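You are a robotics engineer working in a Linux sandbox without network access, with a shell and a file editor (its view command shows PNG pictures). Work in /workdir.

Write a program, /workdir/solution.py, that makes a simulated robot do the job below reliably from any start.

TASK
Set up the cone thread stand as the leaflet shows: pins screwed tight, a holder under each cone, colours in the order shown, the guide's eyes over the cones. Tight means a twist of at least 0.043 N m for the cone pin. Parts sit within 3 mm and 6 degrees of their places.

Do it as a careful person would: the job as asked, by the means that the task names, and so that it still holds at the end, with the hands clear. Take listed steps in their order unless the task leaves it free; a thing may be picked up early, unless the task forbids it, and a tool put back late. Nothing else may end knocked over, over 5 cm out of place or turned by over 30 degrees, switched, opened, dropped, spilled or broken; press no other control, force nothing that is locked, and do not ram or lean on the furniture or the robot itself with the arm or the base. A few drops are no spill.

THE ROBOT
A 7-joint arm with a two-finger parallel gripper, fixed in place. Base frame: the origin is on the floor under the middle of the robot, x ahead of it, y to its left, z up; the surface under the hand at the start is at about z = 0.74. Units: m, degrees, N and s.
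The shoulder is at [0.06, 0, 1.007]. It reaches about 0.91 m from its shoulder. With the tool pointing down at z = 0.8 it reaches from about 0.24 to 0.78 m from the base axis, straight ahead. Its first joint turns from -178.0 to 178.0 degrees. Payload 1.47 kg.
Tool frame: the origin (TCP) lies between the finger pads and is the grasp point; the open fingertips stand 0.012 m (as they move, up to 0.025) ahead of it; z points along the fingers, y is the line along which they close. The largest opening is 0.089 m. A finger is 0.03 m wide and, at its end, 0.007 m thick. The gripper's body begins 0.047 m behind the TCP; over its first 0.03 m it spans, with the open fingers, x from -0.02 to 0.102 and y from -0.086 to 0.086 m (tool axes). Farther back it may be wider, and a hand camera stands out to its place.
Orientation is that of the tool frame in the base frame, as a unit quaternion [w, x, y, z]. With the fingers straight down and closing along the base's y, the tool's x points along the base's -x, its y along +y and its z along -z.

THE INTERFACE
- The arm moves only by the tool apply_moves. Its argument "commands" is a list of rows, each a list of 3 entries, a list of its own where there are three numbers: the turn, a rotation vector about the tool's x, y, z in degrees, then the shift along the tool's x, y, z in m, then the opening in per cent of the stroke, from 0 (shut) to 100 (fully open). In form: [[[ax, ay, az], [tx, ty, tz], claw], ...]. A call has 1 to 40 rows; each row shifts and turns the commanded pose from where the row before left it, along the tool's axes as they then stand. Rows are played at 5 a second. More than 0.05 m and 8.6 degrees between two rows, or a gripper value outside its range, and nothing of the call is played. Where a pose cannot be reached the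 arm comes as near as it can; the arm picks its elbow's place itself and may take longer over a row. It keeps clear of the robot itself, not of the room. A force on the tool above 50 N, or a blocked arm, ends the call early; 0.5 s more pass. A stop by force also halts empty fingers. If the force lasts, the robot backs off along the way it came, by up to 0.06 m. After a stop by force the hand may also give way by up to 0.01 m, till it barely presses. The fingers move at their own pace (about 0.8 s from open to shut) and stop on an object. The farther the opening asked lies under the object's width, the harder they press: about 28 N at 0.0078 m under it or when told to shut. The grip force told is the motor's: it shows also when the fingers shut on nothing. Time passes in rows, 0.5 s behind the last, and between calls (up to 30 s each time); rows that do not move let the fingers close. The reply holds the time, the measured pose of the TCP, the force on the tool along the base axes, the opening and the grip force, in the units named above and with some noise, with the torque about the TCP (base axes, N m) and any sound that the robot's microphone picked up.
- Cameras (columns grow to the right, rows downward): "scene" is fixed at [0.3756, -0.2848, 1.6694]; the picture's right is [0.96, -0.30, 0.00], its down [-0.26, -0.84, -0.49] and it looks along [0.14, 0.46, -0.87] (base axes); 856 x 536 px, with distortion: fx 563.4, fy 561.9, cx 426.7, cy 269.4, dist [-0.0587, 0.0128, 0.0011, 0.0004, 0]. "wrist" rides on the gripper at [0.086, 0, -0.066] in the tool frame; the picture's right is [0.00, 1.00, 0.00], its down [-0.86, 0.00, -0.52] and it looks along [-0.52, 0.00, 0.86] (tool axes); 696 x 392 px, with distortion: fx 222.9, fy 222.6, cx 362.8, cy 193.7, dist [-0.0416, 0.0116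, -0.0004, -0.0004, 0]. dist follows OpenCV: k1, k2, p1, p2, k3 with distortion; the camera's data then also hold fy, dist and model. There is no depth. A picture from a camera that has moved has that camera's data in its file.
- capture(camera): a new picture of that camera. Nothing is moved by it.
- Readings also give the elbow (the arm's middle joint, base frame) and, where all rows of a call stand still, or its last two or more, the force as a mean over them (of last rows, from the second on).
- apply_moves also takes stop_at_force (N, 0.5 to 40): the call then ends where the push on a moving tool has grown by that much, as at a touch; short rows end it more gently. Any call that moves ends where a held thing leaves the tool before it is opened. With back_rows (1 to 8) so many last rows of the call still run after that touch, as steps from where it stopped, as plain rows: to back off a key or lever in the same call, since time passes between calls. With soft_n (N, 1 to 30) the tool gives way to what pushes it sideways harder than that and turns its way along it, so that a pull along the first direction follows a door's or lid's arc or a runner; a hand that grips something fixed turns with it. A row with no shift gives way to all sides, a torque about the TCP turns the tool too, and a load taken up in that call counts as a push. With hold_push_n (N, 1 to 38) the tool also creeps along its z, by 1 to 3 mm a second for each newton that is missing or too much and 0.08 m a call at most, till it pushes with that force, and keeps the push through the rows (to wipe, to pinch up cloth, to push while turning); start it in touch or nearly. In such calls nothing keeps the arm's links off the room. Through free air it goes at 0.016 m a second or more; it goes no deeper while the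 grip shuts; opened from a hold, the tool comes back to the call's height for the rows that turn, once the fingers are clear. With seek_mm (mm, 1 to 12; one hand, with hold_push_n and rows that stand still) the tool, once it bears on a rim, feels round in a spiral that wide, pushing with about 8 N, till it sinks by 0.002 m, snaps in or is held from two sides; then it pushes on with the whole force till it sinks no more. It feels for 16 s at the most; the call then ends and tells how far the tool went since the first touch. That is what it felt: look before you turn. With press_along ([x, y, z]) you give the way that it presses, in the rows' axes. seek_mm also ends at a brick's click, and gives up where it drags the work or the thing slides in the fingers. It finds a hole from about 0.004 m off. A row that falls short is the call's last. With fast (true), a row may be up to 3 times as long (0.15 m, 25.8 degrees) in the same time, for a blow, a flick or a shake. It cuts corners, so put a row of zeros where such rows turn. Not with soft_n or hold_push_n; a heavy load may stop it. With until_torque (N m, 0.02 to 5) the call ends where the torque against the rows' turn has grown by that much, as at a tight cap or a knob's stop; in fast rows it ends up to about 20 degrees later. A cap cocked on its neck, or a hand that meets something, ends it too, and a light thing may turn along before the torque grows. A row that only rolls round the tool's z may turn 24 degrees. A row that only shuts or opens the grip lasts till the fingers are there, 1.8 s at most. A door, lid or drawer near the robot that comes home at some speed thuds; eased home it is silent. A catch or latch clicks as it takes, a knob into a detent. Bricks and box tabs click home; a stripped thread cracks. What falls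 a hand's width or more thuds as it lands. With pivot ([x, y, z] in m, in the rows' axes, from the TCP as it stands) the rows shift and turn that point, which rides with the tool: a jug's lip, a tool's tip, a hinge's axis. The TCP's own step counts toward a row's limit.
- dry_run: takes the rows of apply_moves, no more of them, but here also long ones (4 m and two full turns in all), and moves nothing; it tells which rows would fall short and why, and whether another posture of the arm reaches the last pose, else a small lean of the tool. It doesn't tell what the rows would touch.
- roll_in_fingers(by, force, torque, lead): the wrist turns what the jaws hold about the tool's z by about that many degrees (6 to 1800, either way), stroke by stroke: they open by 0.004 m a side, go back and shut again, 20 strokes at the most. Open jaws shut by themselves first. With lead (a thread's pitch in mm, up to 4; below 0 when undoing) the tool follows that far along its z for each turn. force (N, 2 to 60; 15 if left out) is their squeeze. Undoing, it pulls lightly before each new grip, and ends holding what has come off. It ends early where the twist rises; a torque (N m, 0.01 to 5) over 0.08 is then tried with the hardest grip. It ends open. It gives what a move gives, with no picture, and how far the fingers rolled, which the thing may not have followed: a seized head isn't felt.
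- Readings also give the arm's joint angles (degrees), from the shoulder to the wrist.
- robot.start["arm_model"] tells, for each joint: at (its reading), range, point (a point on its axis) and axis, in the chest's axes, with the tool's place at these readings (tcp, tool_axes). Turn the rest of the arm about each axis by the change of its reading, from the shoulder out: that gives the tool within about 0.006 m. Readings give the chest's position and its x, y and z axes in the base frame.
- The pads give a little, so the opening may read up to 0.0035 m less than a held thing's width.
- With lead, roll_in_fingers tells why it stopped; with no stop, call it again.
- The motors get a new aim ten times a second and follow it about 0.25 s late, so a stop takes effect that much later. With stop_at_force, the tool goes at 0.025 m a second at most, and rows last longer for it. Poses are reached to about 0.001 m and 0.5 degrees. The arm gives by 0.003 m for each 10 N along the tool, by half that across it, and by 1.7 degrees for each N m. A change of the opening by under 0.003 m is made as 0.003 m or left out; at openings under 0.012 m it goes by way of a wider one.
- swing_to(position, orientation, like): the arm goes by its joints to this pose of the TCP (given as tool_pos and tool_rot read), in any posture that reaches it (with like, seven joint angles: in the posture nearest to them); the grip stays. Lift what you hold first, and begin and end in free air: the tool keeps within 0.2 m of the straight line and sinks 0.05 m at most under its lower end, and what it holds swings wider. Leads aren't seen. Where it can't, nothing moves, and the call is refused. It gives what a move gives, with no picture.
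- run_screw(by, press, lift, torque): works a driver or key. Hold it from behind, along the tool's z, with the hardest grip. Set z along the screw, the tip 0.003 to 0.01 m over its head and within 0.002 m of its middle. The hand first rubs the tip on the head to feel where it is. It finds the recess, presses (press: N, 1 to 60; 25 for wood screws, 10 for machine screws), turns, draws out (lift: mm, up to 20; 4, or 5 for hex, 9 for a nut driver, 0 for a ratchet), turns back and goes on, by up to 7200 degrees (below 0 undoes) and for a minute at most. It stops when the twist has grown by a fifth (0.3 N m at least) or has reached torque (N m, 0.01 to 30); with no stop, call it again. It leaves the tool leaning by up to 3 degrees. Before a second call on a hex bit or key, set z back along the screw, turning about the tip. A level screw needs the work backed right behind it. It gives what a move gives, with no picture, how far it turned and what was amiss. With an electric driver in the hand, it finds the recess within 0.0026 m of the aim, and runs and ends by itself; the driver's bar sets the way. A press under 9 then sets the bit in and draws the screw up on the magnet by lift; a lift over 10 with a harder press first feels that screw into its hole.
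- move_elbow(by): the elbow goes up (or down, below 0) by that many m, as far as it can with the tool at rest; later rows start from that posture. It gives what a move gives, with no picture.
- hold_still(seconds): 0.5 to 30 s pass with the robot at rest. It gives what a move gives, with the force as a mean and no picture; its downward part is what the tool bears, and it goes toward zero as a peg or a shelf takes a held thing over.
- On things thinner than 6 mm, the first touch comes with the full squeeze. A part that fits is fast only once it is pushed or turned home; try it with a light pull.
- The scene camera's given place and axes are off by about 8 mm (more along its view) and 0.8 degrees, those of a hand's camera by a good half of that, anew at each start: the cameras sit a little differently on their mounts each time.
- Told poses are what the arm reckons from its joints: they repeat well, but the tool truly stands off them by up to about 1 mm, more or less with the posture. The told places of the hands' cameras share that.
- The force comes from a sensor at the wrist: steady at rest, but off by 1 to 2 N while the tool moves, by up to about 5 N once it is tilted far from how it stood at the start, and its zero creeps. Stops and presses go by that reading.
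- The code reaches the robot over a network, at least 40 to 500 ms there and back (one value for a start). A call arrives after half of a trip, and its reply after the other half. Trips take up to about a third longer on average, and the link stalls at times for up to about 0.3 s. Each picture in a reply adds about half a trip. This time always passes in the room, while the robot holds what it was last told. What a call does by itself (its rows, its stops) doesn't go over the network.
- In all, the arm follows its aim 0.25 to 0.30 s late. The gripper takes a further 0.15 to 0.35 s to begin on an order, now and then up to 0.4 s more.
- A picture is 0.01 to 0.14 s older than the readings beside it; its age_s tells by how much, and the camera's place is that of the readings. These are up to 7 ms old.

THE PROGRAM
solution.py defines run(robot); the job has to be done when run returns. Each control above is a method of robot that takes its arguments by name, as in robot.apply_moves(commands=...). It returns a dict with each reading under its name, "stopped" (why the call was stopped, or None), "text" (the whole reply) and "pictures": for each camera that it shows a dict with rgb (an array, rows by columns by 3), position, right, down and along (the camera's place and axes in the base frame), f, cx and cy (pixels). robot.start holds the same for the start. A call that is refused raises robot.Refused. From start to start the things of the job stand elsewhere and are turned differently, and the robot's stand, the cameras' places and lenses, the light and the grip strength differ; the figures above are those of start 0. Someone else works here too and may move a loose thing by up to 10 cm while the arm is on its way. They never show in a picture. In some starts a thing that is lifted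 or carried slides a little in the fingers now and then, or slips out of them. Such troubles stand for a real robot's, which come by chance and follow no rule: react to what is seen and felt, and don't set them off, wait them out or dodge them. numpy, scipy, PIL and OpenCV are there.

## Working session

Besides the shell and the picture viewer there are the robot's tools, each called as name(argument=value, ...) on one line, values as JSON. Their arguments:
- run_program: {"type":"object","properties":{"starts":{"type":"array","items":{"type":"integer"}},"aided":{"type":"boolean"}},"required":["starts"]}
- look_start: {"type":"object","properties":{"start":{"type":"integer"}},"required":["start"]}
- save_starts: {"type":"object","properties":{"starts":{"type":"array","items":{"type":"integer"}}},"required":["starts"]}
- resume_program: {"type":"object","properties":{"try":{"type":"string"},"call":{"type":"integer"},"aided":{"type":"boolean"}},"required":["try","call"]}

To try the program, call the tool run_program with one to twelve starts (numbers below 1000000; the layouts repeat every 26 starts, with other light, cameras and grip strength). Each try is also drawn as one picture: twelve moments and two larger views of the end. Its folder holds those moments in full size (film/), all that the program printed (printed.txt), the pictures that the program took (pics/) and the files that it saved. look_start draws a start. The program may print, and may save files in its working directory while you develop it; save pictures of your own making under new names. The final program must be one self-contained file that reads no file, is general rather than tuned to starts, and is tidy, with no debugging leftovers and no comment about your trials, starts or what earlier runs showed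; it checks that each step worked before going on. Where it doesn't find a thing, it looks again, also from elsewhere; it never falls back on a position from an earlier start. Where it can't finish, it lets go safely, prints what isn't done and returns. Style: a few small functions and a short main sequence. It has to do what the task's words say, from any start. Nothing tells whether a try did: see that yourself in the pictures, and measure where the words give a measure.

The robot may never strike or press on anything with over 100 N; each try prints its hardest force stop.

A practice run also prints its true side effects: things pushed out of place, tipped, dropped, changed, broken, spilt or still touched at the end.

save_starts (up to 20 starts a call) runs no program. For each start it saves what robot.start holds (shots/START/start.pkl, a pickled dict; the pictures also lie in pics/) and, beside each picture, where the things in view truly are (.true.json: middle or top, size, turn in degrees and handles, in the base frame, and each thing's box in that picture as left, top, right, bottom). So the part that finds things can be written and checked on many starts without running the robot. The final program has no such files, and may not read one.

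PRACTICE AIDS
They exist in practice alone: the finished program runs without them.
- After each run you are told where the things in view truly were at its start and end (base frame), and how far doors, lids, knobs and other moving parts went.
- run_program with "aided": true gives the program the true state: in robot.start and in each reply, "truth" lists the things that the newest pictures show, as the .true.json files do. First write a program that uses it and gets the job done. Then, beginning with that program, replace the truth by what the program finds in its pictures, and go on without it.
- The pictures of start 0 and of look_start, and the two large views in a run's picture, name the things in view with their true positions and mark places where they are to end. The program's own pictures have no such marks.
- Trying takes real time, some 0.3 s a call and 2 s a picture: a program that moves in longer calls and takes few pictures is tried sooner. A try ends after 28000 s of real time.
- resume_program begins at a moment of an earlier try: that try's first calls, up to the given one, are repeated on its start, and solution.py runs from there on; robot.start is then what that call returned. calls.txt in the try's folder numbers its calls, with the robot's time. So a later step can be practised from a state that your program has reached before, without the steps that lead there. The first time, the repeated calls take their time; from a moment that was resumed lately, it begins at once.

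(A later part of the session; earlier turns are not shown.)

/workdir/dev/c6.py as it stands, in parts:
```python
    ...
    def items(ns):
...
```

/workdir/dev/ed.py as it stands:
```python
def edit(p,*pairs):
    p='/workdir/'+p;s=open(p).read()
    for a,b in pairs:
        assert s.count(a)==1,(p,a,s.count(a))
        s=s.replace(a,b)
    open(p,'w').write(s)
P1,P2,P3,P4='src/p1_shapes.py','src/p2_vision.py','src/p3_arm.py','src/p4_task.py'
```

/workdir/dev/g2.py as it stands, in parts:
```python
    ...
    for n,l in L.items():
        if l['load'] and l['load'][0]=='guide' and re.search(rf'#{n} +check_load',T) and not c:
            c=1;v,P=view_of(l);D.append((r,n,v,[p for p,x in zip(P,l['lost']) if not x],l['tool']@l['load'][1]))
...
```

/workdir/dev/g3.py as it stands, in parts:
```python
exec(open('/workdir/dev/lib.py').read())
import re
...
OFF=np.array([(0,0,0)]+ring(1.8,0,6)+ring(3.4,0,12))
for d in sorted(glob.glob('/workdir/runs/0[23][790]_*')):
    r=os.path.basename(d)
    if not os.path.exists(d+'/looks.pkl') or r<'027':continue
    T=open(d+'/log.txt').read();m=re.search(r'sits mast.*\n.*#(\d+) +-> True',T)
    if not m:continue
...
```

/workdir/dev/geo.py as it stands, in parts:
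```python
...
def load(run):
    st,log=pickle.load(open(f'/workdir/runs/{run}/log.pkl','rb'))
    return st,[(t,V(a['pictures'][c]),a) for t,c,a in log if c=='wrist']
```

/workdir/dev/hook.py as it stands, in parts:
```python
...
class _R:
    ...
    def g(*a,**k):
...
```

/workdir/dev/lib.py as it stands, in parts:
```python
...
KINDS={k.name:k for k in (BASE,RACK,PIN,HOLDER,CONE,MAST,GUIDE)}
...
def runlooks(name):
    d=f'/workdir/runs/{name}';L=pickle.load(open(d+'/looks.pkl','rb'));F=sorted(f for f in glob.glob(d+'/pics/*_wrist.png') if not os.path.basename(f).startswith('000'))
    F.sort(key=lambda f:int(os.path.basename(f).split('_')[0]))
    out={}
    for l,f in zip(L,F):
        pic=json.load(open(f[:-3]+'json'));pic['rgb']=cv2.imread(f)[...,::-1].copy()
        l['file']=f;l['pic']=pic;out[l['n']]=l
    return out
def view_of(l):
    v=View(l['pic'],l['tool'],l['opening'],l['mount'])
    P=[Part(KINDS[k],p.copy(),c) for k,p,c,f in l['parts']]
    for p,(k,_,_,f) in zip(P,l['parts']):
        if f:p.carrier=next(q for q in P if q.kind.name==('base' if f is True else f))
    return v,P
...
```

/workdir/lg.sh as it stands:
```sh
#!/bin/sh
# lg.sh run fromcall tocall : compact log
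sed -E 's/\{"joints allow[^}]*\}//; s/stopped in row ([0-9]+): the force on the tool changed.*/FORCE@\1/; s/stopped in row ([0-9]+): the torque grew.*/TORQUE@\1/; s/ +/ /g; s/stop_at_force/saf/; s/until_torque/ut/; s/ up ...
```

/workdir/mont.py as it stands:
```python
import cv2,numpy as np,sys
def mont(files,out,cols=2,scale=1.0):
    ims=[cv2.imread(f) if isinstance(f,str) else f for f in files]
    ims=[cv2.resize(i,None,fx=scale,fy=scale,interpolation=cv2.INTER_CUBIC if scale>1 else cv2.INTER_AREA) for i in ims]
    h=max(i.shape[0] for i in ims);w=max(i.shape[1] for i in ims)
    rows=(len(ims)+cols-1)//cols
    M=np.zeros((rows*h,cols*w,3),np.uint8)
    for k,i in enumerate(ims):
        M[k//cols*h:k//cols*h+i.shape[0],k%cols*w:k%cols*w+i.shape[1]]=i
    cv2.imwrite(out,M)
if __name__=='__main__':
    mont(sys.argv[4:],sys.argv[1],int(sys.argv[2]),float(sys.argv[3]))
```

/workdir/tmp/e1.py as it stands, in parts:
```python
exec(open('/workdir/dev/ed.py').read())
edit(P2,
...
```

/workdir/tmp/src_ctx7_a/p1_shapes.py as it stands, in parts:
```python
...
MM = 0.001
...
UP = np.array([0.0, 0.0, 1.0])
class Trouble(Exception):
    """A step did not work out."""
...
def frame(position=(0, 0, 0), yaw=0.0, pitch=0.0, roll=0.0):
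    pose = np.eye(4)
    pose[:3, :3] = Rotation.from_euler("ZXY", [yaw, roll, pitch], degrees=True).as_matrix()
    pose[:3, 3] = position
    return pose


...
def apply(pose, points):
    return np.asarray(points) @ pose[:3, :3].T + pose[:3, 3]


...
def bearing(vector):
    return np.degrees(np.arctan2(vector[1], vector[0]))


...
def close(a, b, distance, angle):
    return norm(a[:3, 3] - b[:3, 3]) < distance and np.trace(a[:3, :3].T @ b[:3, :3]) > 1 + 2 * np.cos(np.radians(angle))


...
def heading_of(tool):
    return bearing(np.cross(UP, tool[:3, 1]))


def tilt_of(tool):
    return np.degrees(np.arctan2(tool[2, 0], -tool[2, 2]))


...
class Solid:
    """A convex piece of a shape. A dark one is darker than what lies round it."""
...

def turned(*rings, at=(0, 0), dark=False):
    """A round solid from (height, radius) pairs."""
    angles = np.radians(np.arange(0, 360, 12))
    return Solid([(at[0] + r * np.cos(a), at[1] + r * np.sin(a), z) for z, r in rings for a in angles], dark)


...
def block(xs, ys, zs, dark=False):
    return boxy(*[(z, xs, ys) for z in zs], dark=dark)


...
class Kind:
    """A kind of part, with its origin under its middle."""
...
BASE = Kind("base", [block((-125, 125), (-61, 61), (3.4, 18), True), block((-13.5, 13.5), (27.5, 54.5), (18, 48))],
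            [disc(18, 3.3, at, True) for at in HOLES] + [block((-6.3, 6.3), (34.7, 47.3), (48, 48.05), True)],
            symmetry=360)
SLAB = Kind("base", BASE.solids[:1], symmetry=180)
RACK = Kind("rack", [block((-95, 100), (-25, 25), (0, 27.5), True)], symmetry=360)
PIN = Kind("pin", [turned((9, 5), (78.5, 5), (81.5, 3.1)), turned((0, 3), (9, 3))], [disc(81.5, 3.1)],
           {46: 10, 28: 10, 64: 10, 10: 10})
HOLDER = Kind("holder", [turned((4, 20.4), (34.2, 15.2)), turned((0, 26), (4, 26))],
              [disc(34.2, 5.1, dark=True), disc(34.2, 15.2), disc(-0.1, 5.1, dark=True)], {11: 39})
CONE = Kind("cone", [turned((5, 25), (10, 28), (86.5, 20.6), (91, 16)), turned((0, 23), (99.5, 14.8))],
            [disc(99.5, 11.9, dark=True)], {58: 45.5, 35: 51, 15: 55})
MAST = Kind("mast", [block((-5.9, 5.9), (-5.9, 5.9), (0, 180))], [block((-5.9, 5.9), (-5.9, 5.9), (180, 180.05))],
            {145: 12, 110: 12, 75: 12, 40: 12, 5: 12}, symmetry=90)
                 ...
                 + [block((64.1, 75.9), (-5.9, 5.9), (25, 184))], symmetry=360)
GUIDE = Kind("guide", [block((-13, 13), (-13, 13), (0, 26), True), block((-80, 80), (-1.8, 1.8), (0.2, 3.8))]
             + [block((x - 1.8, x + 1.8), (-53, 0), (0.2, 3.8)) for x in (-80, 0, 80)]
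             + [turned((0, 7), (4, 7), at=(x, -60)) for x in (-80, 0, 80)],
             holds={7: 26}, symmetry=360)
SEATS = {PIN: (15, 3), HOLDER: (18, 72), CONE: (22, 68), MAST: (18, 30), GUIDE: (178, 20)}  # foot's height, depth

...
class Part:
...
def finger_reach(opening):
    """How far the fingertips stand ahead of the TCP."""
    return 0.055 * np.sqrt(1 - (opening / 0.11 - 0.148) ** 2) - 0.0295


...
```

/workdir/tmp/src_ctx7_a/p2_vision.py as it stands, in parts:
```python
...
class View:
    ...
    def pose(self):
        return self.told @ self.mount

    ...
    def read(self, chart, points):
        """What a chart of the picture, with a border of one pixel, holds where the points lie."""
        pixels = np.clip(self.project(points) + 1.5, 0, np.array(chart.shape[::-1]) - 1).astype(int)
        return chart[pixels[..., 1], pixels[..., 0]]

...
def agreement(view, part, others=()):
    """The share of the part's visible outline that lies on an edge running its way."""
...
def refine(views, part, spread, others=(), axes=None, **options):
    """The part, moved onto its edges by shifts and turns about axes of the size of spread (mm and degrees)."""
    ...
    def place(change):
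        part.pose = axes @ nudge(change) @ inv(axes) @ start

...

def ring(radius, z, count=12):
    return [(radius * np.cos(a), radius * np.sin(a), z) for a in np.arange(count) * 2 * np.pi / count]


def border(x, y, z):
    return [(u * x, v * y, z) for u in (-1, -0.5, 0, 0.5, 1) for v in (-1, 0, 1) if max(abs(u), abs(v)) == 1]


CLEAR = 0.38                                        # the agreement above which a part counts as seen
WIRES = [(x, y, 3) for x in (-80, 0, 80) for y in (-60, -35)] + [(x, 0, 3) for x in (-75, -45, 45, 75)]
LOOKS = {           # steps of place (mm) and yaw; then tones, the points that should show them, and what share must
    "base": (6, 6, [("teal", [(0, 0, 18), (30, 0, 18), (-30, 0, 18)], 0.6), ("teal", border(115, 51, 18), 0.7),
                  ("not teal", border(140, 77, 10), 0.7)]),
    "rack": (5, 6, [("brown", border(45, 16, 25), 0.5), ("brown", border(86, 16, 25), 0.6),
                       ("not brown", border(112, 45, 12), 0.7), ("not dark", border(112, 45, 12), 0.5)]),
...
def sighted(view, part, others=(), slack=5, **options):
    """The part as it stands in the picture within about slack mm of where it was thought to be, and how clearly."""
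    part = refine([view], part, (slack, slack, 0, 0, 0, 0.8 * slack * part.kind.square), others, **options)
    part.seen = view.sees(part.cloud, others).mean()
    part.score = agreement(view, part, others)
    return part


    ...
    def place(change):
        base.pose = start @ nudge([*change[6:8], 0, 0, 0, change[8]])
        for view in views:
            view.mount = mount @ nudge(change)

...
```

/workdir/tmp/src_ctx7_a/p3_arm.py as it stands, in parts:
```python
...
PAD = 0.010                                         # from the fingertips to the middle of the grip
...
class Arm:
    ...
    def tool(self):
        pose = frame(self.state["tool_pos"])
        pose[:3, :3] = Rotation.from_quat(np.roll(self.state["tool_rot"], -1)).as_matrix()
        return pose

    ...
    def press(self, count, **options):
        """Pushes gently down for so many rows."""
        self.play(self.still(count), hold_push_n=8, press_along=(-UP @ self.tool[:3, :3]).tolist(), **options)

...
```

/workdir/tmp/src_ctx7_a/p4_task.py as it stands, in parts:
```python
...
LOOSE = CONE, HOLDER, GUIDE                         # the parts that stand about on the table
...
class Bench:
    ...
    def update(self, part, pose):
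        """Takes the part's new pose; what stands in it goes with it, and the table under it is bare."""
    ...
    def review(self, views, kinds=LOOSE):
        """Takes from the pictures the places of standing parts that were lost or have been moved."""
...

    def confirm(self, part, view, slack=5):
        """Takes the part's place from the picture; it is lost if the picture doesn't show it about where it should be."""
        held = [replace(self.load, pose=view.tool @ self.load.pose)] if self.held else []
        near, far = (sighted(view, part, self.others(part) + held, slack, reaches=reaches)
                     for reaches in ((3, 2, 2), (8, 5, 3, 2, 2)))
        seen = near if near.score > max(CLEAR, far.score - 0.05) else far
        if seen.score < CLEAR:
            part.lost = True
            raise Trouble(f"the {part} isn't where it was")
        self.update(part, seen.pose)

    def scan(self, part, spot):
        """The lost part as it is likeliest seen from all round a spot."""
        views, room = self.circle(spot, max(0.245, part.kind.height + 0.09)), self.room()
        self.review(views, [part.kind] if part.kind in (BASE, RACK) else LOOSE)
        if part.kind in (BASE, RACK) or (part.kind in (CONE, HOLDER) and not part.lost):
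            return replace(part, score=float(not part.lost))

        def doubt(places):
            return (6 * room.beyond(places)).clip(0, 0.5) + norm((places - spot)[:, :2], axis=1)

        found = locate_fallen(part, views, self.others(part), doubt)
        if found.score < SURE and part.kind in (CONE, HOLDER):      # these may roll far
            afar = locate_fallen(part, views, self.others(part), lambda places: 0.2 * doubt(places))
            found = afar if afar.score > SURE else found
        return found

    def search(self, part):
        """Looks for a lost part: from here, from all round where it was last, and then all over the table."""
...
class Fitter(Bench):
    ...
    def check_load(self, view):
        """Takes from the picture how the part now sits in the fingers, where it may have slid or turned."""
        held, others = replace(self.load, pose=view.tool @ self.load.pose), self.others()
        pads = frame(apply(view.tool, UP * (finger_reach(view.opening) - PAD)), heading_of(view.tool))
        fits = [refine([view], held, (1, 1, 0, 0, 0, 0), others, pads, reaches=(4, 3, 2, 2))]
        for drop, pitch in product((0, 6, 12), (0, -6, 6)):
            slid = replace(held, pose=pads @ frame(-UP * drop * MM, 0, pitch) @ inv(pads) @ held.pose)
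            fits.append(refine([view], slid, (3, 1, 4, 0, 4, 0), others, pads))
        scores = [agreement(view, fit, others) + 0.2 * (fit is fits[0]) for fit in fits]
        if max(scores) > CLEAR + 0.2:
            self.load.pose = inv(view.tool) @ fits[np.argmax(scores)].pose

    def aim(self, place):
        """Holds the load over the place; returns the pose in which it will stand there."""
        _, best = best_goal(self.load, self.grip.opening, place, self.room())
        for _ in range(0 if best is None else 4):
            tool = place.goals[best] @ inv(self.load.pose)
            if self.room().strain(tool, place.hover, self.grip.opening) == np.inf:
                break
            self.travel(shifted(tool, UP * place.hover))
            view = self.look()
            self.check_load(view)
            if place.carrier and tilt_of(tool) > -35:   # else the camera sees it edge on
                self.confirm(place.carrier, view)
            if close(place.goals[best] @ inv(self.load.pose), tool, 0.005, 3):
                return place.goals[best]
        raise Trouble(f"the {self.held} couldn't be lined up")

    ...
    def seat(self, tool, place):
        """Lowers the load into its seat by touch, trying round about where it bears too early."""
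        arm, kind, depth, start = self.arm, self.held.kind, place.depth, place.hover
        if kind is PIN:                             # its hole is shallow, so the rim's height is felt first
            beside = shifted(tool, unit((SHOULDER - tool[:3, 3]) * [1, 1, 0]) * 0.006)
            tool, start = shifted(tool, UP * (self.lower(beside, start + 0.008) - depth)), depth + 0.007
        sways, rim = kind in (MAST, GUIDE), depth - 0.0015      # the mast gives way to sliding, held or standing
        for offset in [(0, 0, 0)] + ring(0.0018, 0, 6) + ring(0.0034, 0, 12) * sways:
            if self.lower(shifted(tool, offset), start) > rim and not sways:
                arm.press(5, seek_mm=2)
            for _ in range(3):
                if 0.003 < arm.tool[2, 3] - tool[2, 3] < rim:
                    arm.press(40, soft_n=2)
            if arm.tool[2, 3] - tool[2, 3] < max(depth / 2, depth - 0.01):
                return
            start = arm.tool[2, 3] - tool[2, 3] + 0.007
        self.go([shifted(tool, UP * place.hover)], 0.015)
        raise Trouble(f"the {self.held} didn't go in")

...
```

```bash
cd /workdir && cat > tmp/e.py <<'EOF'
exec(open('/workdir/dev/ed.py').read())
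edit(P1,
('''def turned(*rings, at=(0, 0), dark=False):
    """A round solid from (height, radius) pairs."""
    angles = np.radians(np.arange(0, 360, 12))
    return Solid([(at[0] + r * np.cos(a), at[1] + r * np.sin(a), z) for z, r in rings for a in angles], dark)
''','''def ring(radius, z, count=12):
    return [(radius * np.cos(a), radius * np.sin(a), z) for a in np.arange(count) * 2 * np.pi / count]


def turned(*rings, at=(0, 0), dark=False):
    """A round solid from (height, radius) pairs."""
    return Solid(np.vstack([ring(radius, z, 30) for z, radius in rings]) + [*at, 0], dark)


def wire(*path):
    """The guide's round wire along a level path."""
    return [Solid([np.r_[end, 2] + frame(yaw=bearing(np.subtract(b, a)), pitch=90)[:3, :3] @ rim
                   for end in (a, b) for rim in ring(1.8, 0, 8)]) for a, b in zip(path, path[1:])]
'''),
('''GUIDE = Kind("guide", [block((-13, 13), (-13, 13), (0, 26), True), block((-80, 80), (-1.8, 1.8), (0.2, 3.8))]
             + [block((x - 1.8, x + 1.8), (-53, 0), (0.2, 3.8)) for x in (-80, 0, 80)]
             + [turned((0, 7), (4, 7), at=(x, -60)) for x in (-80, 0, 80)],
             holds={7: 26}, symmetry=360)
''','''GUIDE = Kind("guide", [block((-13, 13), (-13, 13), (0, 26), True)] + wire((0, 0), (0, -53))
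             + wire((-80, -53), (-80, -8), (-77.7, -2.3), (-72, 0), (72, 0), (77.7, -2.3), (80, -8), (80, -53))
             + [turned((0, 7), (4, 7), at=(x, -60)) for x in (-80, 0, 80)], holds={7: 26}, symmetry=360)
'''))
edit(P2,('''def ring(radius, z, count=12):
    return [(radius * np.cos(a), radius * np.sin(a), z) for a in np.arange(count) * 2 * np.pi / count]


''',''))
edit(P4,
('''    def confirm(self, part, view, slack=5):
        """Takes the part's place from the picture; it is lost if the picture doesn't show it about where it should be."""
        held = [replace(self.load, pose=view.tool @ self.load.pose)] if self.held else []
        near, far = (sighted(view, part, self.others(part) + held, slack, reaches=reaches)
                     for reaches in ((3, 2, 2), (8, 5, 3, 2, 2)))
        seen = near if near.score > max(CLEAR, far.score - 0.05) else far
        if seen.score < CLEAR:
            part.lost = True
            raise Trouble(f"the {part} isn't where it was")
        self.update(part, seen.pose)
''','''    def recognise(self, part, view, slack=5):
        """The part as the picture shows it about where it should be."""
        others = [other for other in self.parts if other is not part and not other.lost]
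        others += [replace(self.load, pose=view.tool @ self.load.pose)] if self.held else []
        near, far = (sighted(view, part, others, slack, reaches=reaches) for reaches in ((3, 2, 2), (8, 5, 3, 2, 2)))
        for seen in (near, far) * (part is self.base):          # its socket may show too faintly
            seen.score = max(seen.score, agreement(view, replace(seen, kind=SLAB), others))
        return near if near.score > max(CLEAR, far.score - 0.05) else far

    def confirm(self, part, view, slack=5, blur=0.0):
        """Takes the part's place from the picture, if it is off by over blur; it is lost if it doesn't show there."""
        seen = self.recognise(part, view, slack)
        if seen.score < CLEAR:
            part.lost = True
            raise Trouble(f"the {part} isn't where it was")
        if not close(seen.pose, part.pose, blur, 2):
            self.update(part, seen.pose)
'''),
('''        self.review(views, [part.kind] if part.kind in (BASE, RACK) else LOOSE)
        if part.kind in (BASE, RACK) or (part.kind in (CONE, HOLDER) and not part.lost):
            return replace(part, score=float(not part.lost))
''','''        self.review(views, [part.kind] if part.kind in (BASE, RACK) else LOOSE)
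        if part.kind in (BASE, RACK) and part.lost:
            return sorted((self.recognise(part, view) for view in views), key=lambda seen: seen.score)[1]
        if part.kind not in (PIN, MAST, GUIDE) and not part.lost:
            return replace(part, score=1.0)
'''),
('''                self.confirm(place.carrier, view)
''','''                self.confirm(place.carrier, view, blur=0.006 * (self.held.kind is GUIDE))       # it is far below
'''),
('''        sways, rim = kind in (MAST, GUIDE), depth - 0.0015      # the mast gives way to sliding, held or standing
''','''        sways = kind in (MAST, GUIDE)               # the mast gives way to sliding, held or standing
        rim = depth - (0.003 if kind is GUIDE else 0.0015)
'''),
('''            for _ in range(3):
                if 0.003 < arm.tool[2, 3] - tool[2, 3] < rim:
                    arm.press(40, soft_n=2)
            if arm.tool[2, 3] - tool[2, 3] < max(depth / 2, depth - 0.01):
                return
            start = arm.tool[2, 3] - tool[2, 3] + 0.007
''','''            before = rim + 0.0003
            while 0.003 < arm.tool[2, 3] - tool[2, 3] < before - 0.0003:
                before = arm.tool[2, 3] - tool[2, 3]
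                arm.press(40, soft_n=2)
            if arm.tool[2, 3] - tool[2, 3] < max(depth / 2, depth - 0.01):
                return
            start = arm.tool[2, 3] - tool[2, 3] + 0.007
'''))
EOF
python3 tmp/e.py
cat > dev/g4.py <<'EOF'
exec(open('/workdir/dev/lib.py').read())
import re
np.set_printoptions(precision=1,suppress=True,linewidth=200)
out=[]
for d in sorted(glob.glob('/workdir/runs/0[23][790]_*'))[int(sys.argv[1])::2]:
    r=os.path.basename(d)
    if not os.path.exists(d+'/looks.pkl') or r<'027':continue
    L=runlooks(r);T=open(d+'/log.txt').read()
    for n,l in L.items():
        if not l['load'] or not re.search(rf'#{n} +check_load',T):continue
        v,P=view_of(l);O=[p for p,x in zip(P,l['lost']) if not x]
        held=Part(KINDS[l['load'][0]],l['tool']@l['load'][1]);pads=frame(apply(v.tool,UP*(finger_reach(v.opening)-PAD)),heading_of(v.tool))
        fits=[refine([v],held,(1,1,0,0,0,0),O,pads,reaches=(4,3,2,2))];tags=['fix']
        for drop,pitch in product((0,6,12,19,26),(0,-6,6)):
            slid=replace(held,pose=pads@frame(-UP*drop*MM,0,pitch)@inv(pads)@held.pose)
            fits.append(refine([v],slid,(3,1,4,0,4,0),O,pads));tags.append((drop,pitch))
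        R=[(t,agreement(v,f,O),inv(pads)@f.pose@inv(held.pose)@pads) for t,f in zip(tags,fits)]
        # base
        B=None
        if not l['lost'][0] and re.search(rf'#{n} +confirm base',T):
            base=P[0];oo=[p for p in O if p is not base]+[held];B=[]
            for sh in ((0,0),(.02,0),(0,.02),(.04,.04),(-.06,0)):
                b=replace(base,pose=base.pose@frame([*sh,0]));row=[]
                for R_ in((3,2,2),(8,5,3,2,2)):
                    s=sighted(v,b,oo,5,reaches=R_);row+=[s.score,agreement(v,replace(s,kind=SLAB),oo),norm(s.position-base.position)*1e3]
                B.append(row)
        out.append((r,n,held.kind.name,tilt_of(v.tool),R,B))
pickle.dump(out,open(f'/workdir/tmp/g4_{sys.argv[1]}.pkl','wb'))
EOF
export OMP_NUM_THREADS=1; (python3 dev/g4.py 0 & python3 dev/g4.py 1; wait) 2>&1 | tail
```

```text
(no output)
```

```bash
cd /workdir && cat > dev/g5.py <<'EOF'
exec(open('/workdir/dev/lib.py').read())
np.set_printoptions(precision=2,suppress=True,linewidth=200)
D=sum((pickle.load(open(f'/workdir/tmp/g4_{i}.pkl','rb')) for i in (0,1)),[]);print(len(D))
def ang(m): return np.degrees(np.arctan2(m[0,2],m[2,2]))
for r,n,k,t,R,B in D:
    def win(rows,pen):
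        s=[a+.2*(g=='fix')-pen*abs(ang(m)) for g,a,m in rows];i=int(np.argmax(s));return (i,s[i]) if s[i]>CLEAR+.2 else (None,s[i])
    o,nw=win(R[:10],0),win(R,.01)
    d=lambda w:'none' if w[0] is None else 'fix' if w[0]==0 else f'{R[w[0]][0]} a{R[w[0]][1]:.2f} x{R[w[0]][2][0,3]*1e3:.1f} z{R[w[0]][2][2,3]*1e3:.1f} p{ang(R[w[0]][2]):.1f}'
    if o[0]!=0 or nw[0]!=0:print(r[4:],n,k,f't{t:.0f} fix{R[0][1]:.2f} | old',d(o),'| new',d(nw))
for k in('pin','holder','cone','mast','guide'):
    a=np.array([R[0][1] for _,_,kk,_,R,_ in D if kk==k]);print(k,len(a),np.percentile(a,[0,5,25,50,90]))
    Bs=np.array([B for _,_,kk,_,R,B in D if kk==k and B])
    print('  true: whole',np.percentile(Bs[:,0][:,[0,3]].max(1),[0,5,50]),'max',np.percentile(Bs[:,0][:,[0,1,3,4]].max(1),[0,5,50]))
    for j in range(1,5):
        w=Bs[:,j];fp=lambda c:np.mean([max(x[c[0]]*(x[2]>5),x[c[1]]*(x[5]>5))>CLEAR for x in w]).round(2)
        print('   shifted',j,'false: whole',fp((0,3)),'slab',fp((1,4)),end=';')
    print()
EOF
OMP_NUM_THREADS=1 python3 dev/g5.py
```

```text
327
start3 137 pin t-0 fix0.43 | old fix | new (19, 0) a0.74 x-1.0 z-19.8 p0.6
start3 200 pin t60 fix0.55 | old (6, 6) a0.76 x-0.8 z-5.1 p3.4 | new fix
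start3 463 cone t-0 fix0.44 | old (0, -6) a0.87 x-0.3 z1.4 p-0.2 | new (0, -6) a0.87 x-0.3 z1.4 p-0.2
start3 480 cone t0 fix0.48 | old (0, 0) a0.87 x1.9 z1.5 p-0.0 | new (0, 0) a0.87 x1.9 z1.5 p-0.0
start9 695 cone t0 fix0.49 | old (0, 0) a0.75 x-0.1 z1.5 p-0.2 | new (0, 0) a0.75 x-0.1 z1.5 p-0.2
start9 712 cone t0 fix0.48 | old (0, 6) a0.90 x0.2 z1.8 p-0.3 | new (0, 6) a0.90 x0.2 z1.8 p-0.3
start10 381 cone t0 fix0.54 | old (0, 0) a0.82 x3.1 z1.5 p-0.2 | new (0, 0) a0.82 x3.1 z1.5 p-0.2
start10 398 cone t-1 fix0.39 | old (0, 6) a0.85 x-0.9 z1.0 p-0.2 | new (0, 6) a0.85 x-0.9 z1.0 p-0.2
start12 436 guide t15 fix0.12 | old (0, -6) a0.64 x0.5 z-5.0 p-0.3 | new (0, -6) a0.64 x0.5 z-5.0 p-0.3
start14 513 holder t-23 fix0.00 | old none | new none
start16 393 cone t1 fix0.39 | old (0, 0) a0.78 x0.6 z2.5 p0.1 | new (0, 0) a0.78 x0.6 z2.5 p0.1
start4 413 cone t0 fix0.48 | old (0, 0) a0.77 x1.7 z1.4 p-0.2 | new (0, 0) a0.77 x1.7 z1.4 p-0.2
start14 128 pin t1 fix0.10 | old none | new none
start14 413 cone t-0 fix0.20 | old (6, 6) a0.74 x5.0 z-2.2 p2.5 | new (6, 6) a0.74 x5.0 z-2.2 p2.5
start22 429 cone t0 fix0.40 | old (0, 0) a0.73 x1.3 z1.2 p-0.3 | new (0, 0) a0.73 x1.3 z1.2 p-0.3
start22 478 guide t15 fix0.31 | old (6, 0) a0.59 x1.2 z-2.1 p1.6 | new none
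start24 361 cone t0 fix0.63 | old (0, -6) a0.85 x2.7 z1.1 p-0.4 | new (0, -6) a0.85 x2.7 z1.1 p-0.4
start26 246 pin t0 fix0.37 | old (0, 0) a0.74 x-4.6 z0.4 p-0.4 | new (0, 0) a0.74 x-4.6 z0.4 p-0.4
start26 436 cone t-0 fix0.55 | old (6, -6) a0.82 x1.5 z1.3 p-0.1 | new (6, -6) a0.82 x1.5 z1.3 p-0.1
start26 602 guide t39 fix0.29 | old (12, -6) a0.75 x2.2 z0.5 p-16.6 | new (12, -6) a0.75 x2.2 z0.5 p-16.6
start21 412 cone t0 fix0.65 | old (0, -6) a0.87 x1.6 z1.1 p-0.1 | new (0, -6) a0.87 x1.6 z1.1 p-0.1
start21 429 cone t0 fix0.57 | old (0, 0) a0.89 x2.2 z1.5 p-0.0 | new (0, 0) a0.89 x2.2 z1.5 p-0.0
start8 385 cone t-0 fix0.43 | old (0, 0) a0.90 x1.0 z1.4 p-0.3 | new (0, 0) a0.90 x1.0 z1.4 p-0.3
start8 419 cone t-0 fix0.70 | old (0, 6) a0.91 x1.8 z1.1 p0.0 | new (0, 6) a0.91 x1.8 z1.1 p0.0
start11 312 holder t0 fix0.00 | old (6, 0) a0.81 x1.2 z-3.4 p-0.8 | new (6, 0) a0.81 x1.2 z-3.4 p-0.8
start11 390 cone t-0 fix0.61 | old (0, 0) a0.86 x2.0 z1.5 p-0.2 | new (0, 0) a0.86 x2.0 z1.5 p-0.2
start11 407 cone t-0 fix0.44 | old (0, -6) a0.84 x-0.4 z1.5 p-0.2 | new (0, -6) a0.84 x-0.4 z1.5 p-0.2
start11 467 guide t-1 fix0.13 | old none | new none
start13 418 cone t0 fix0.46 | old (0, 0) a0.83 x2.5 z1.7 p-0.1 | new (0, 0) a0.83 x2.5 z1.7 p-0.1
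start15 637 guide t15 fix0.12 | old (0, 0) a0.61 x1.9 z-1.0 p0.5 | new (0, 0) a0.61 x1.9 z-1.0 p0.5
start5 39 pin t-0 fix0.38 | old (6, 0) a0.64 x0.0 z-9.0 p0.4 | new (6, 0) a0.64 x0.0 z-9.0 p0.4
start5 415 cone t-0 fix0.55 | old (0, -6) a0.79 x2.1 z1.3 p-0.0 | new (0, -6) a0.79 x2.1 z1.3 p-0.0
start5 432 cone t0 fix0.63 | old (0, 0) a0.84 x2.0 z1.2 p-0.0 | new (0, 0) a0.84 x2.0 z1.2 p-0.0
start5 467 guide t30 fix0.41 | old (6, -6) a0.69 x0.1 z-7.7 p-4.8 | new (0, 0) a0.68 x2.7 z-1.9 p0.9
start11 374 cone t0 fix0.52 | old (0, -6) a0.73 x2.5 z1.7 p-0.3 | new (0, -6) a0.73 x2.5 z1.7 p-0.3
start11 408 cone t-0 fix0.37 | old (0, 0) a0.84 x0.2 z1.2 p-0.3 | new (0, 0) a0.84 x0.2 z1.2 p-0.3
start11 443 guide t0 fix0.19 | old (6, 0) a0.69 x0.2 z-4.3 p1.8 | new (6, 0) a0.69 x0.2 z-4.3 p1.8
start15 392 cone t-0 fix0.62 | old (0, 0) a0.88 x0.9 z1.1 p-0.2 | new (0, 0) a0.88 x0.9 z1.1 p-0.2
start15 409 cone t-0 fix0.30 | old (6, -6) a0.92 x1.5 z1.4 p-0.1 | new (6, -6) a0.92 x1.5 z1.4 p-0.1
start18 379 cone t-0 fix0.38 | old (0, -6) a0.82 x-0.3 z2.0 p-0.1 | new (0, -6) a0.82 x-0.3 z2.0 p-0.1
start18 396 cone t-0 fix0.37 | old (0, 0) a0.91 x-0.7 z1.9 p0.3 | new (0, 0) a0.91 x-0.7 z1.9 p0.3
start18 413 cone t0 fix0.25 | old (0, 0) a0.91 x1.0 z1.7 p0.3 | new (0, -6) a0.91 x1.1 z1.7 p0.3
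start20 405 cone t0 fix0.46 | old (0, -6) a0.83 x3.1 z1.9 p-0.2 | new (0, -6) a0.83 x3.1 z1.9 p-0.2
start20 428 cone t0 fix0.42 | old (0, 0) a0.85 x0.0 z1.9 p-0.1 | new (0, 0) a0.85 x0.0 z1.9 p-0.1
start20 445 cone t-0 fix0.37 | old (0, 0) a0.86 x-0.3 z1.8 p0.1 | new (0, 0) a0.86 x-0.3 z1.8 p0.1
start20 480 guide t0 fix0.12 | old (0, 6) a0.64 x0.5 z-4.8 p5.9 | new (6, 6) a0.62 x-0.8 z-5.9 p2.1
start23 344 holder t-0 fix0.56 | old (0, 0) a0.84 x0.2 z-2.1 p-0.3 | new (0, 6) a0.84 x0.2 z-2.1 p-0.3
start23 379 cone t-0 fix0.43 | old (0, 0) a0.85 x-0.4 z1.2 p0.0 | new (0, -6) a0.85 x-0.4 z1.2 p0.0
start23 396 cone t0 fix0.58 | old (0, -6) a0.87 x1.0 z1.4 p-0.0 | new (0, -6) a0.87 x1.0 z1.4 p-0.0
start25 422 cone t-0 fix0.25 | old (0, 0) a0.81 x-0.8 z1.3 p-0.1 | new (0, 0) a0.81 x-0.8 z1.3 p-0.1
start25 461 guide t30 fix0.40 | old (0, 6) a0.61 x0.8 z-1.6 p1.9 | new fix
pin 90 [0.1  0.44 0.6  0.69 0.78]
  true: whole [0.47 0.7  0.85] max [0.48 0.79 0.92]
   shifted 1 false: whole 0.26 slab 0.97;   shifted 2 false: whole 0.01 slab 0.03;   shifted 3 false: whole 0.0 slab 0.0;   shifted 4 false: whole 0.05 slab 0.97;
holder 82 [0.   0.73 0.79 0.82 0.86]
  true: whole [0.56 0.61 0.84] max [0.6  0.74 0.94]
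   shifted 1 false: whole 0.47 slab 0.98;   shifted 2 false: whole 0.01 slab 0.1;   shifted 3 false: whole 0.0 slab 0.0;   shifted 4 false: whole 0.11 slab 0.93;
cone 83 [0.2  0.37 0.49 0.66 0.82]
  true: whole [0.51 0.63 0.83] max [0.51 0.76 0.94]
   shifted 1 false: whole 0.45 slab 0.99;   shifted 2 false: whole 0.06 slab 0.11;   shifted 3 false: whole 0.0 slab 0.0;   shifted 4 false: whole 0.33 slab 0.95;
mast 28 [0.48 0.54 0.72 0.84 0.96]
  true: whole [0.56 0.57 0.76] max [0.72 0.78 0.96]
   shifted 1 false: whole 0.14 slab 1.0;   shifted 2 false: whole 0.25 slab 0.61;   shifted 3 false: whole 0.0 slab 0.0;   shifted 4 false: whole 0.07 slab 1.0;
guide 44 [0.12 0.12 0.49 0.58 0.69]
  true: whole [0.   0.48 0.66] max [0.71 0.79 0.96]
   shifted 1 false: whole 0.58 slab 1.0;   shifted 2 false: whole 0.31 slab 0.64;   shifted 3 false: whole 0.0 slab 0.0;   shifted 4 false: whole 0.17 slab 1.0;
```

```bash
cd /workdir && ./lg.sh 027_start3 137 150 170 | grep -v '\. ' | head -20; ./lg.sh 027_start3 200 215 170 | grep -v '\. '| head -14; ./lg.sh 030_start14 128 140 170 | head -24; ./lg.sh 030_start22 478 484 170 | grep -v '\. '| head; ./lg.sh 029_start11 467 474 170 | grep -v '\. '| head -12; cat dev/w1.py
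```

```text
 280.5 #137 check_load
 283.8 #139 -> 22.0
 288.1 #142 -> 5.6
 309.8 #146 -> 2.8
 327.1 #147 let_go
 330.6 #149 -> ['grip(turn115 t0 L46 o38 s0.0 cinf)', '280.000'] cpu0.3
 453.5 #200 check_load
 453.5 #200 lower [552.6 275.6 826.4] h101.8 t59.8 0.021
 459.3 #203 -> 1.0
 459.3 #203 lower [557.8 278.5 824.4] h101.8 t59.8 0.010
 463.8 #206 -> 0.5
 463.8 #206 let_go
 466.6 #208 -> ['grip(turn70 t0 L46 o38 s0.0 cinf)', '280.000'] cpu0.3
 471.7 #211 review .
 471.7 #211 -> [] cpu1.5
 267.0 #128 check_load
 267.0 #128 -> load moved [0. 0. 0.] lean 0.8 y0.0 [0.14, 0.21, 0.27, 0.25, 0.22, 0.3, 0.18, 0.13, 0.16, 0.17] [] est mid [587.8 322.6 822.6]
 267.0 #128 confirm base[578.7 303.8 740. ] y162.1
 267.0 #128 -> base[577.9 303.1 740. ] y162.0 0.94
 267.0 #128 -> [583.8 321.2 755. ] h-168.0 t180.0 cpu1.1
 267.0 #128 seat [584.4 321.3 826.2] h12.0 t-0.2 place[583.8 321.2 755. ]
 267.0 #128 lower [579.2 318.2 826.2] h12.0 t-0.2 0.029
 267.0 #129 . 4 [578.2 318.1 852.5] h12.1 t-0.5 F [1.4 0.4 3.7] M0.010 w9.9 g28 J32,33,0,90,0,57,19 e0 
 269.1 #130 . 3 {'saf': 4} [579.3 318. 852.3] h12.1 t-0.6 F [ 1.1 -0.1 3.9] M0.010 w9.9 g28 J32,34,-0,89,0,58,19 e1 
 270.3 #131 . 14 {'saf': 4} [581.3 318.7 850.7] h12.1 t-0.2 F [0.3 0. 0.1] M0.000 w9.9 g28 J32,34,-0,89,0,57,19 e0 FORCE@4
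 271.6 #131 -> 24.5
 271.6 #131 lower [584.4 321.3 847.7] h12.0 t-0.2 0.010
 271.6 #132 . 4 [583.3 321.5 857.8] h12.1 t-0.2 F [ 0.2 -0.2 0.2] M0.000 w9.9 g28 J32,34,0,88,0,58,19 e1 
 273.1 #133 . 3 {'saf': 4} [585.4 321. 855.2] h12.1 t-0.2 F [-0.1 -0.1 0.1] M0.000 w9.9 g28 J31,34,0,88,0,58,19 e1 
 274.6 #134 . 8 {'saf': 4} [585. 320.9 849.7] h12.1 t-0.2 F [0. 0. 0.4] M0.010 w9.9 g28 J31,35,0,88,0,57,19 e1 FORCE@5
 276.2 #134 -> 2.0
 276.2 #135 . 5 {'seek_mm': 2} [583.8 321.4 786.3] h10.6 t-0.2 F [-0.5 -4.6 8.6] M0.020 w9.9 g27 J32,40,0,90,-0,50,21 e0 {'the tool went since the first touch': [-0.001, 
 299.5 #135 let_go
 299.5 #136 . 1 [583.5 322.3 786.4] h10.4 t-0.2 F [0.1 0. 1. ] M0.000 w37.7 g0 J32,40,0,90,-0,50,21 e0 
 301.9 #137 . 4 [582.3 323.5 837. ] h11.9 t-0.1 F [ 0.1 -0.2 0.8] M0.000 w37.7 g0 J31,36,1,89,-0,56,20 e2 
 303.4 #137 screw pin[583.8 321.2 755. ] y12.0
 303.4 #137 best_stroke pin[583.8 321.2 755. ] y12.0
 303.4 #137 -> ['grip(turn160 t0 L46 o38 s0.0 cinf)', '280.000'] cpu0.3
 303.4 #137 reach_round pin[583.8 321.2 755. ] y12.0 grip(turn160 t0 L46 o38 s0.0 cinf)
1014.0 #478 check_load
1019.9 #481 -> 19.1
1019.9 #481 lower [580.8 189.5 952.7] h0.0 t14.9 0.026
1023.9 #484 -> 19.1
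1078.2 #467 check_load
1084.7 #470 -> 15.8
1084.7 #470 let_go
exec(open('/workdir/dev/lib.py').read())
# w1.py run half n n n ... : crops round the TCP with the modelled parts drawn
L=runlooks(sys.argv[1]);h=int(sys.argv[2]);ims=[]
for n in map(int,sys.argv[3:]):
    l=L[max(m for m in L if m<=n)];v,P=view_of(l);P=[p for p,x in zip(P,l['lost']) if not x]
    if l['load']:P.append(Part(KINDS[l['load'][0]],l['tool']@l['load'][1]))
    s=max(1,round(200/h));c=apply(l['tool'],UP*.02)
    ims.append(np.vstack([draw(v,[],s,crop=(c,h)),draw(v,P,s,crop=(c,h))]))
cv2.imwrite('/workdir/tmp/v.png',np.hstack(ims))
```

```bash
cd /workdir && cat > tmp/e.py <<'EOF'
exec(open('/workdir/dev/ed.py').read())
edit(P4,
('''        for seen in (near, far) * (part is self.base):          # its socket may show too faintly
            seen.score = max(seen.score, agreement(view, replace(seen, kind=SLAB), others))
        return near if near.score > max(CLEAR, far.score - 0.05) else far
''','''        if part is self.base and max(near.score, far.score) < CLEAR:        # its socket may show too faintly
            return replace(part, score=agreement(view, replace(near, kind=SLAB), others) - 0.2)
        return near if near.score > max(CLEAR, far.score - 0.05) else far
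'''),
('product((0, 6, 12), (0, -6, 6))','product((0, 6, 12, 19, 26), (0, -6, 6))'),
('''        scores = [agreement(view, fit, others) + 0.2 * (fit is fits[0]) for fit in fits]
''','''        scores = [agreement(view, fit, others) + 0.2 * (fit is fits[0]) - 0.6 * norm((fit.pose - held.pose)[:3, 2])
                  for fit in fits]
'''))
EOF
python3 tmp/e.py; cat t1.sh t2.sh; cat dev/t1.py | head -40
```

```text
export OMP_NUM_THREADS=1; (python3 dev/t1.py 013_start1 013_start10 013_start2 013_start4 013_start5 013_start6 013_start7 013_start9 > tmp/o1.txt 2>&1 &  python3 dev/t1.py 018_start14 018_start3 021_start13 022_start11 022_start12 022_start16 022_start17 022_start8 012_start0 > tmp/o2.txt 2>&1; wait); cat tmp/o1.txt tmp/o2.txt
export OMP_NUM_THREADS=1; (OUT=tmp/a.png python3 dev/t2.py pin mast guide > tmp/o1.txt 2>&1 &  OUT=tmp/b.png python3 dev/t2.py holder cone  > tmp/o2.txt 2>&1; wait); cat tmp/o1.txt tmp/o2.txt | sed 's/\. / /g; s/  */ /g'
exec(open('/workdir/dev/lib.py').read())
l=next(iter(runlooks('018_start3').values()));CAM=inv(l['tool'])@View(l['pic'],l['tool'],0,np.eye(4)).told
def run_views(name,n=9):
    d=f'/workdir/runs/{name}';F=sorted((f for f in glob.glob(d+'/pics/*_wrist.png') if not os.path.basename(f).startswith('000')),key=lambda f:int(os.path.basename(f).split('_')[0]))[:n]
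    V=[]
    for f in F:
        pic=json.load(open(f[:-3]+'json'));pic['rgb']=cv2.imread(f)[...,::-1].copy()
        v=View(pic,np.eye(4),.0887,np.eye(4));v.tool=v.told@inv(CAM);V.append(v)
    return V
def truth_of(name):
    s=int(name.split('start')[1])%26;T={}
    for f in glob.glob(f'/workdir/shots/{s}/pics/*.true.json'):
        j=json.load(open(f));j=j if isinstance(j,list) else next(v for v in j.values() if isinstance(v,list) and v and isinstance(v[0],dict))
        for t in j:T[t['name'],tuple(t['centre'])]=t
    return true_parts(T.values())
if __name__=='__main__':
  np.set_printoptions(precision=2,suppress=True,linewidth=200)
  for name in sys.argv[1:]:
    V=run_views(name);T=truth_of(name);t=time.time()
    def err(p):
        q=min([q for q in T if q.kind.name==p.kind.name],key=lambda q:norm(q.position-p.position),default=None)
        if not q:return '?'
        e=norm(q.position-p.position);a=abs(wrap(q.yaw-p.yaw))*p.kind.square
        return ('' if e<.012 and a<8 else f'X{e*1e3:.0f}/{a:.0f}:')+f'{p.score:.2f}'+p.colour[:1]
    b=Fitter(FakeRobot);it=iter(V)
    b.look=lambda:next(it);b.travel=b.lift=b.arm.swing=b.arm.follow=lambda *a,**k:None
    _l=locate;seen={}
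    def loc(kind,views,others=()):
        r=_l(kind,views,others);seen[kind.name+str(len(kind.solids))]=r;return r
    globals()['locate']=loc
    try:b.survey()
    except Trouble as e:print(e)
    globals()['locate']=_l
    print(name,' | '.join(k+' '+' '.join(map(err,F)) for k,F in seen.items()),'LOST',[str(p) for p in b.parts if p.lost],'worst',max(min(norm(q.position-p.position) for q in T if q.kind.name==p.kind.name) for p in b.parts if any(q.kind.name==p.kind.name for q in T)).round(4),f'{time.time()-t:.0f}s',flush=True)
```

```bash
cd /workdir && sh t1.sh | cut -c1-250
```

```text
013_start1 base1 X1/179:1.81 | base2 2.31 | rack5 3.78 X44/0:0.84 X51/179:0.60 | cone2 3.46o 2.47p 2.24c | holder2 3.46 2.56 1.53 | guide12 1.89 LOST [] worst 0.0023 22s
013_start10 base1 X1/179:1.84 X51/179:0.54 | base2 2.14 | rack5 3.53 X50/180:0.42 X45/0:0.41 | cone2 3.44o 3.01p 2.65c | holder2 3.94 2.33 2.31 | guide12 2.19 LOST [] worst 0.0021 23s
013_start2 base1 X1/180:1.25 X46/179:0.15 | base2 2.03 | rack5 2.74 | cone2 3.46o 1.73p 1.46c | holder2 3.46 3.41 2.52 | guide12 1.37 LOST [] worst 0.003 20s
013_start4 base1 2.37 X41/179:0.86 X48/1:0.56 | base2 2.07 | rack5 3.59 X49/180:0.56 X47/0:0.08 | cone2 2.37p 2.31o 1.57c | holder2 3.47 2.92 2.17 | guide12 2.19 LOST [] worst 0.0022 20s
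013_start5 base1 X1/179:3.23 X39/0:1.08 | base2 2.23 | rack5 3.34 X51/180:0.37 | cone2 3.39p 3.02o 2.02c | holder2 2.38 2.10 1.99 | guide12 1.57 LOST [] worst 0.0022 22s
013_start6 base1 X1/180:1.84 X44/0:0.23 | base2 2.30 | rack5 2.99 X50/180:0.51 | cone2 3.18o 2.50c 2.42p | holder2 3.38 2.50 2.45 | guide12 1.61 LOST [] worst 0.0021 19s
013_start7 base1 X1/179:1.03 X23/179:0.32 | base2 2.37 | rack5 3.67 X50/180:0.73 X42/0:0.31 | cone2 2.69o 2.44p 2.19c | holder2 2.80 2.22 2.19 | guide12 1.50 LOST [] worst 0.0024 20s
013_start9 base1 X2/179:2.03 X40/179:1.07 | base2 1.80 | rack5 3.33 | cone2 3.08p 2.53o 2.00c | holder2 4.37 3.44 1.67 | guide12 1.64 LOST [] worst 0.0015 18s
018_start14 base1 2.85 X53/0:0.86 X36/180:0.80 | base2 2.35 | rack5 3.44 X51/180:0.89 X44/0:0.06 | cone2 2.32o 2.00p 1.44c | holder2 3.06 2.45 0.96 | guide12 1.48 LOST [] worst 0.0021 23s
018_start3 base1 2.54 X35/180:0.91 | base2 2.38 | rack5 3.81 X45/0:0.96 X44/0:0.66 | cone2 3.93p 2.86o 2.72c | holder2 2.86 2.55 2.33 | guide12 1.87 LOST [] worst 0.0028 24s
021_start13 base1 2.37 X35/180:0.96 | base2 2.28 | rack5 3.58 X51/180:0.83 X44/0:0.57 | cone2 3.90o 2.24p 1.52c | holder2 2.94 2.21 2.12 | guide12 1.84 LOST [] worst 0.0019 23s
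022_start11 base1 1.57 X58/179:0.67 | base2 1.30 | rack5 2.70 | cone2 3.39o 2.60p 1.42c | holder2 3.16 2.95 1.82 | guide12 1.22 LOST [] worst 0.0033 20s
022_start12 base1 X0/180:1.53 X46/0:0.52 X55/180:0.35 X110/179:0.17 | base2 2.30 | rack5 3.71 X44/0:0.83 X46/0:0.46 | cone2 3.78o 3.01p 1.55c X773/0:0.20c | holder2 3.75 3.00 2.13 | guide12 1.91 LOST [] worst 0.0012 23s
022_start16 base1 X2/180:3.14 X41/180:0.70 X66/180:0.59 | base2 2.35 | rack5 3.19 X44/0:0.64 X50/0:0.23 | cone2 4.14o 3.18p 1.69c | holder2 3.62 2.86 2.49 | guide12 1.39 LOST [] worst 0.0046 20s
022_start17 base1 X1/180:2.22 | base2 2.46 | rack5 4.05 X50/179:0.81 X45/1:0.78 | cone2 3.89o 2.54p 1.58c | holder2 3.52 2.93 2.49 | guide12 1.85 LOST [] worst 0.0017 21s
022_start8 base1 2.58 X47/0:0.75 | base2 2.51 | rack5 3.54 X51/180:1.13 X43/0:0.98 | cone2 3.27o 2.81p 1.71c | holder2 3.03 2.53 2.39 | guide12 1.83 LOST [] worst 0.0018 20s
012_start0 base1 2.13 X36/0:0.53 | base2 2.37 | rack5 3.58 X51/179:0.79 | cone2 3.73p 2.55o 1.96c | holder2 3.52 3.39 2.18 | guide12 1.62 LOST [] worst 0.0036 17s
```

```bash
cd /workdir && OMP_NUM_THREADS=1 OUT=tmp/a.png python3 dev/t2.py guide | cut -c1-200
```

```text
ok  11.5 guide 90 fallen | 0.69 [ 1.  1. -0.] 90 y-56 5s
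ok  12.0 guide 8 standing | 0.77 [ 0. -0.  0.] 8 y91 6s
ok  14.4 guide 17 fallen | 0.68 [-1.  0. -1.] 17 y100 6s
ok  16.4 guide 0 standing | 0.68 [ 1. -2. -0.] nan y0 5s
ok  17.4 guide 7 fallen | 0.62 [0. 0. 1.] 7 y98 6s
ok  8.3 guide 0 standing | 0.68 [ 0.  1. -1.] 0 y0 6s
/workdir/dev/t2.py:19: RuntimeWarning: invalid value encountered in arccos
  def d(p):return f"{p.score:.2f} {e(p)} {np.degrees(np.arccos(p.pose[2,2])):.0f} y{bearing(p.pose[:3,2]):.0f}"
```

```bash
cd /workdir && cat > dev/s1.py <<'EOF'
import glob,re,sys,os,numpy as np
for d in sorted(glob.glob('/workdir/runs/'+sys.argv[1])):
    if not os.path.exists(d+'/log.txt'):continue
    T=open(d+'/log.txt').read();g=np.median([int(x) for x in re.findall(r' w(?:9|10)\.\d g(\d+)',T)] or [0]);s=f'{os.path.basename(d)[4:]:9} g{g:.0f}'
    for blk in T.split(' screw ')[1:]:
        blk=blk.split(' fit ')[0];R=[np.array(x.replace('.',' ').split(),float) for x in re.findall(r'-> \[([-\d. ]+)\]\n',blk)]
        F=[r for r in R if len(r)==5];s+=f' | {len(R)-len(F)}+{len(F)} '+' '.join(f'{np.median(r):.0f}/{r.max():.0f}' for r in F[-3:])
    print(s)
EOF
python3 dev/s1.py '0[23][790]_*' | tail -28
```

```text
start21   g28 | 8+4 -2/2 4/8 3/9 | 8+4 -1/1 4/10 4/5 | 13+4 1/2 7/12 6/11
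start3    g28 | 8+5 2/8 3/7 3/8 | 0+0  | 8+4 0/3 3/9 4/8 | 8+4 2/4 5/10 4/8
start8    g28 | 8+4 1/3 6/8 5/9 | 8+4 1/5 6/6 7/9 | 8+7 3/5 3/5 4/7
start9    g21 | 19+4 2/3 7/8 8/11 | 68+5 -1/-1 4/8 7/8 | 8+4 0/3 6/9 7/10
start1    g28 | 15+4 -1/-0 4/10 6/10 | 8+4 -1/3 3/5 4/7 | 8+4 -1/-0 4/6 4/6
start10   g28 | 8+4 0/5 3/8 9/10 | 8+4 1/5 8/10 7/8 | 8+4 0/4 7/8 8/12
start11   g28 | 8+4 1/5 4/10 6/7 | 8+4 1/3 7/8 9/9 | 8+4 0/1 6/11 6/8
start12   g24 | 8+4 0/4 5/6 5/8 | 8+4 1/4 6/7 6/8 | 8+5 2/5 6/7 5/7
start13   g28 | 8+4 0/3 4/8 6/7 | 8+4 1/3 6/10 7/12 | 8+4 1/5 4/8 4/6
start14   g28 | 8+4 -1/-0 6/8 6/8 | 8+4 1/2 7/8 7/10 | 8+5 5/7 1/8 4/6
start15   g24 | 12+4 1/1 4/6 5/6 | 8+4 -1/0 4/7 4/8 | 8+4 0/2 5/7 6/8
start16   g28 | 8+4 1/4 6/8 5/7 | 8+4 -1/2 3/7 4/9 | 8+5 2/6 5/7 3/4
start2    g28 | 8+4 1/2 5/8 8/9 | 8+4 1/3 8/8 8/9 | 12+4 -2/-2 3/8 4/8
start4    g28 | 8+4 -1/-0 4/6 3/5 | 8+4 1/2 8/8 6/11 | 8+4 -1/1 3/6 6/7
start5    g28 | 8+4 0/1 4/10 5/8 | 8+4 0/2 6/10 7/10 | 8+4 1/2 5/9 4/9
start7    g22 | 8+7 1/5 2/4 4/7 | 8+8 2/4 2/6 6/7 | 8+7 2/5 3/6 3/7
start11   g28 | 8+4 0/2 6/9 8/10 | 8+4 0/2 5/7 6/9 | 8+4 0/1 5/9 9/10
start14   g28 | 8+4 -1/-0 4/9 4/8 | 0+0  | 8+4 1/2 5/7 8/9 | 8+4 -1/2 4/5 5/10
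start15   g24 | 12+4 -1/0 3/5 4/7 | 8+4 0/2 5/7 7/7 | 8+4 0/1 4/5 5/8
start17   g28 | 8+4 0/2 7/7 6/8 | 8+4 2/3 7/10 5/9 | 8+4 2/5 8/8 5/8
start18   g27 | 8+4 1/2 7/7 6/8 | 8+4 0/3 4/11 5/8 | 8+4 0/2 8/8 9/11
start19   g28 | 12+5 1/10 6/9 6/7 | 8+4 0/3 6/9 7/8 | 8+4 -1/2 7/8 9/10
start20   g22 | 8+6 3/4 4/5 5/7 | 8+4 1/2 5/9 4/6 | 8+4 1/2 4/7 4/6
start22   g22 | 8+4 0/3 3/5 4/6 | 8+5 2/4 5/6 5/6 | 8+4 0/2 4/5 4/6
start23   g22 | 8+4 1/3 5/7 3/7 | 8+4 1/2 4/6 6/6 | 8+5 3/5 2/3 4/6
start24   g22 | 8+4 1/1 5/6 6/7 | 8+4 -1/2 6/9 8/10 | 8+4 2/2 5/9 6/8
start25   g23 | 8+4 1/4 5/7 5/10 | 8+4 0/2 5/7 7/11 | 8+4 -1/2 4/9 7/9
start26   g28 | 8+4 2/4 7/9 8/9 | 8+4 1/3 7/9 7/11 | 8+4 1/4 8/9 6/8
```

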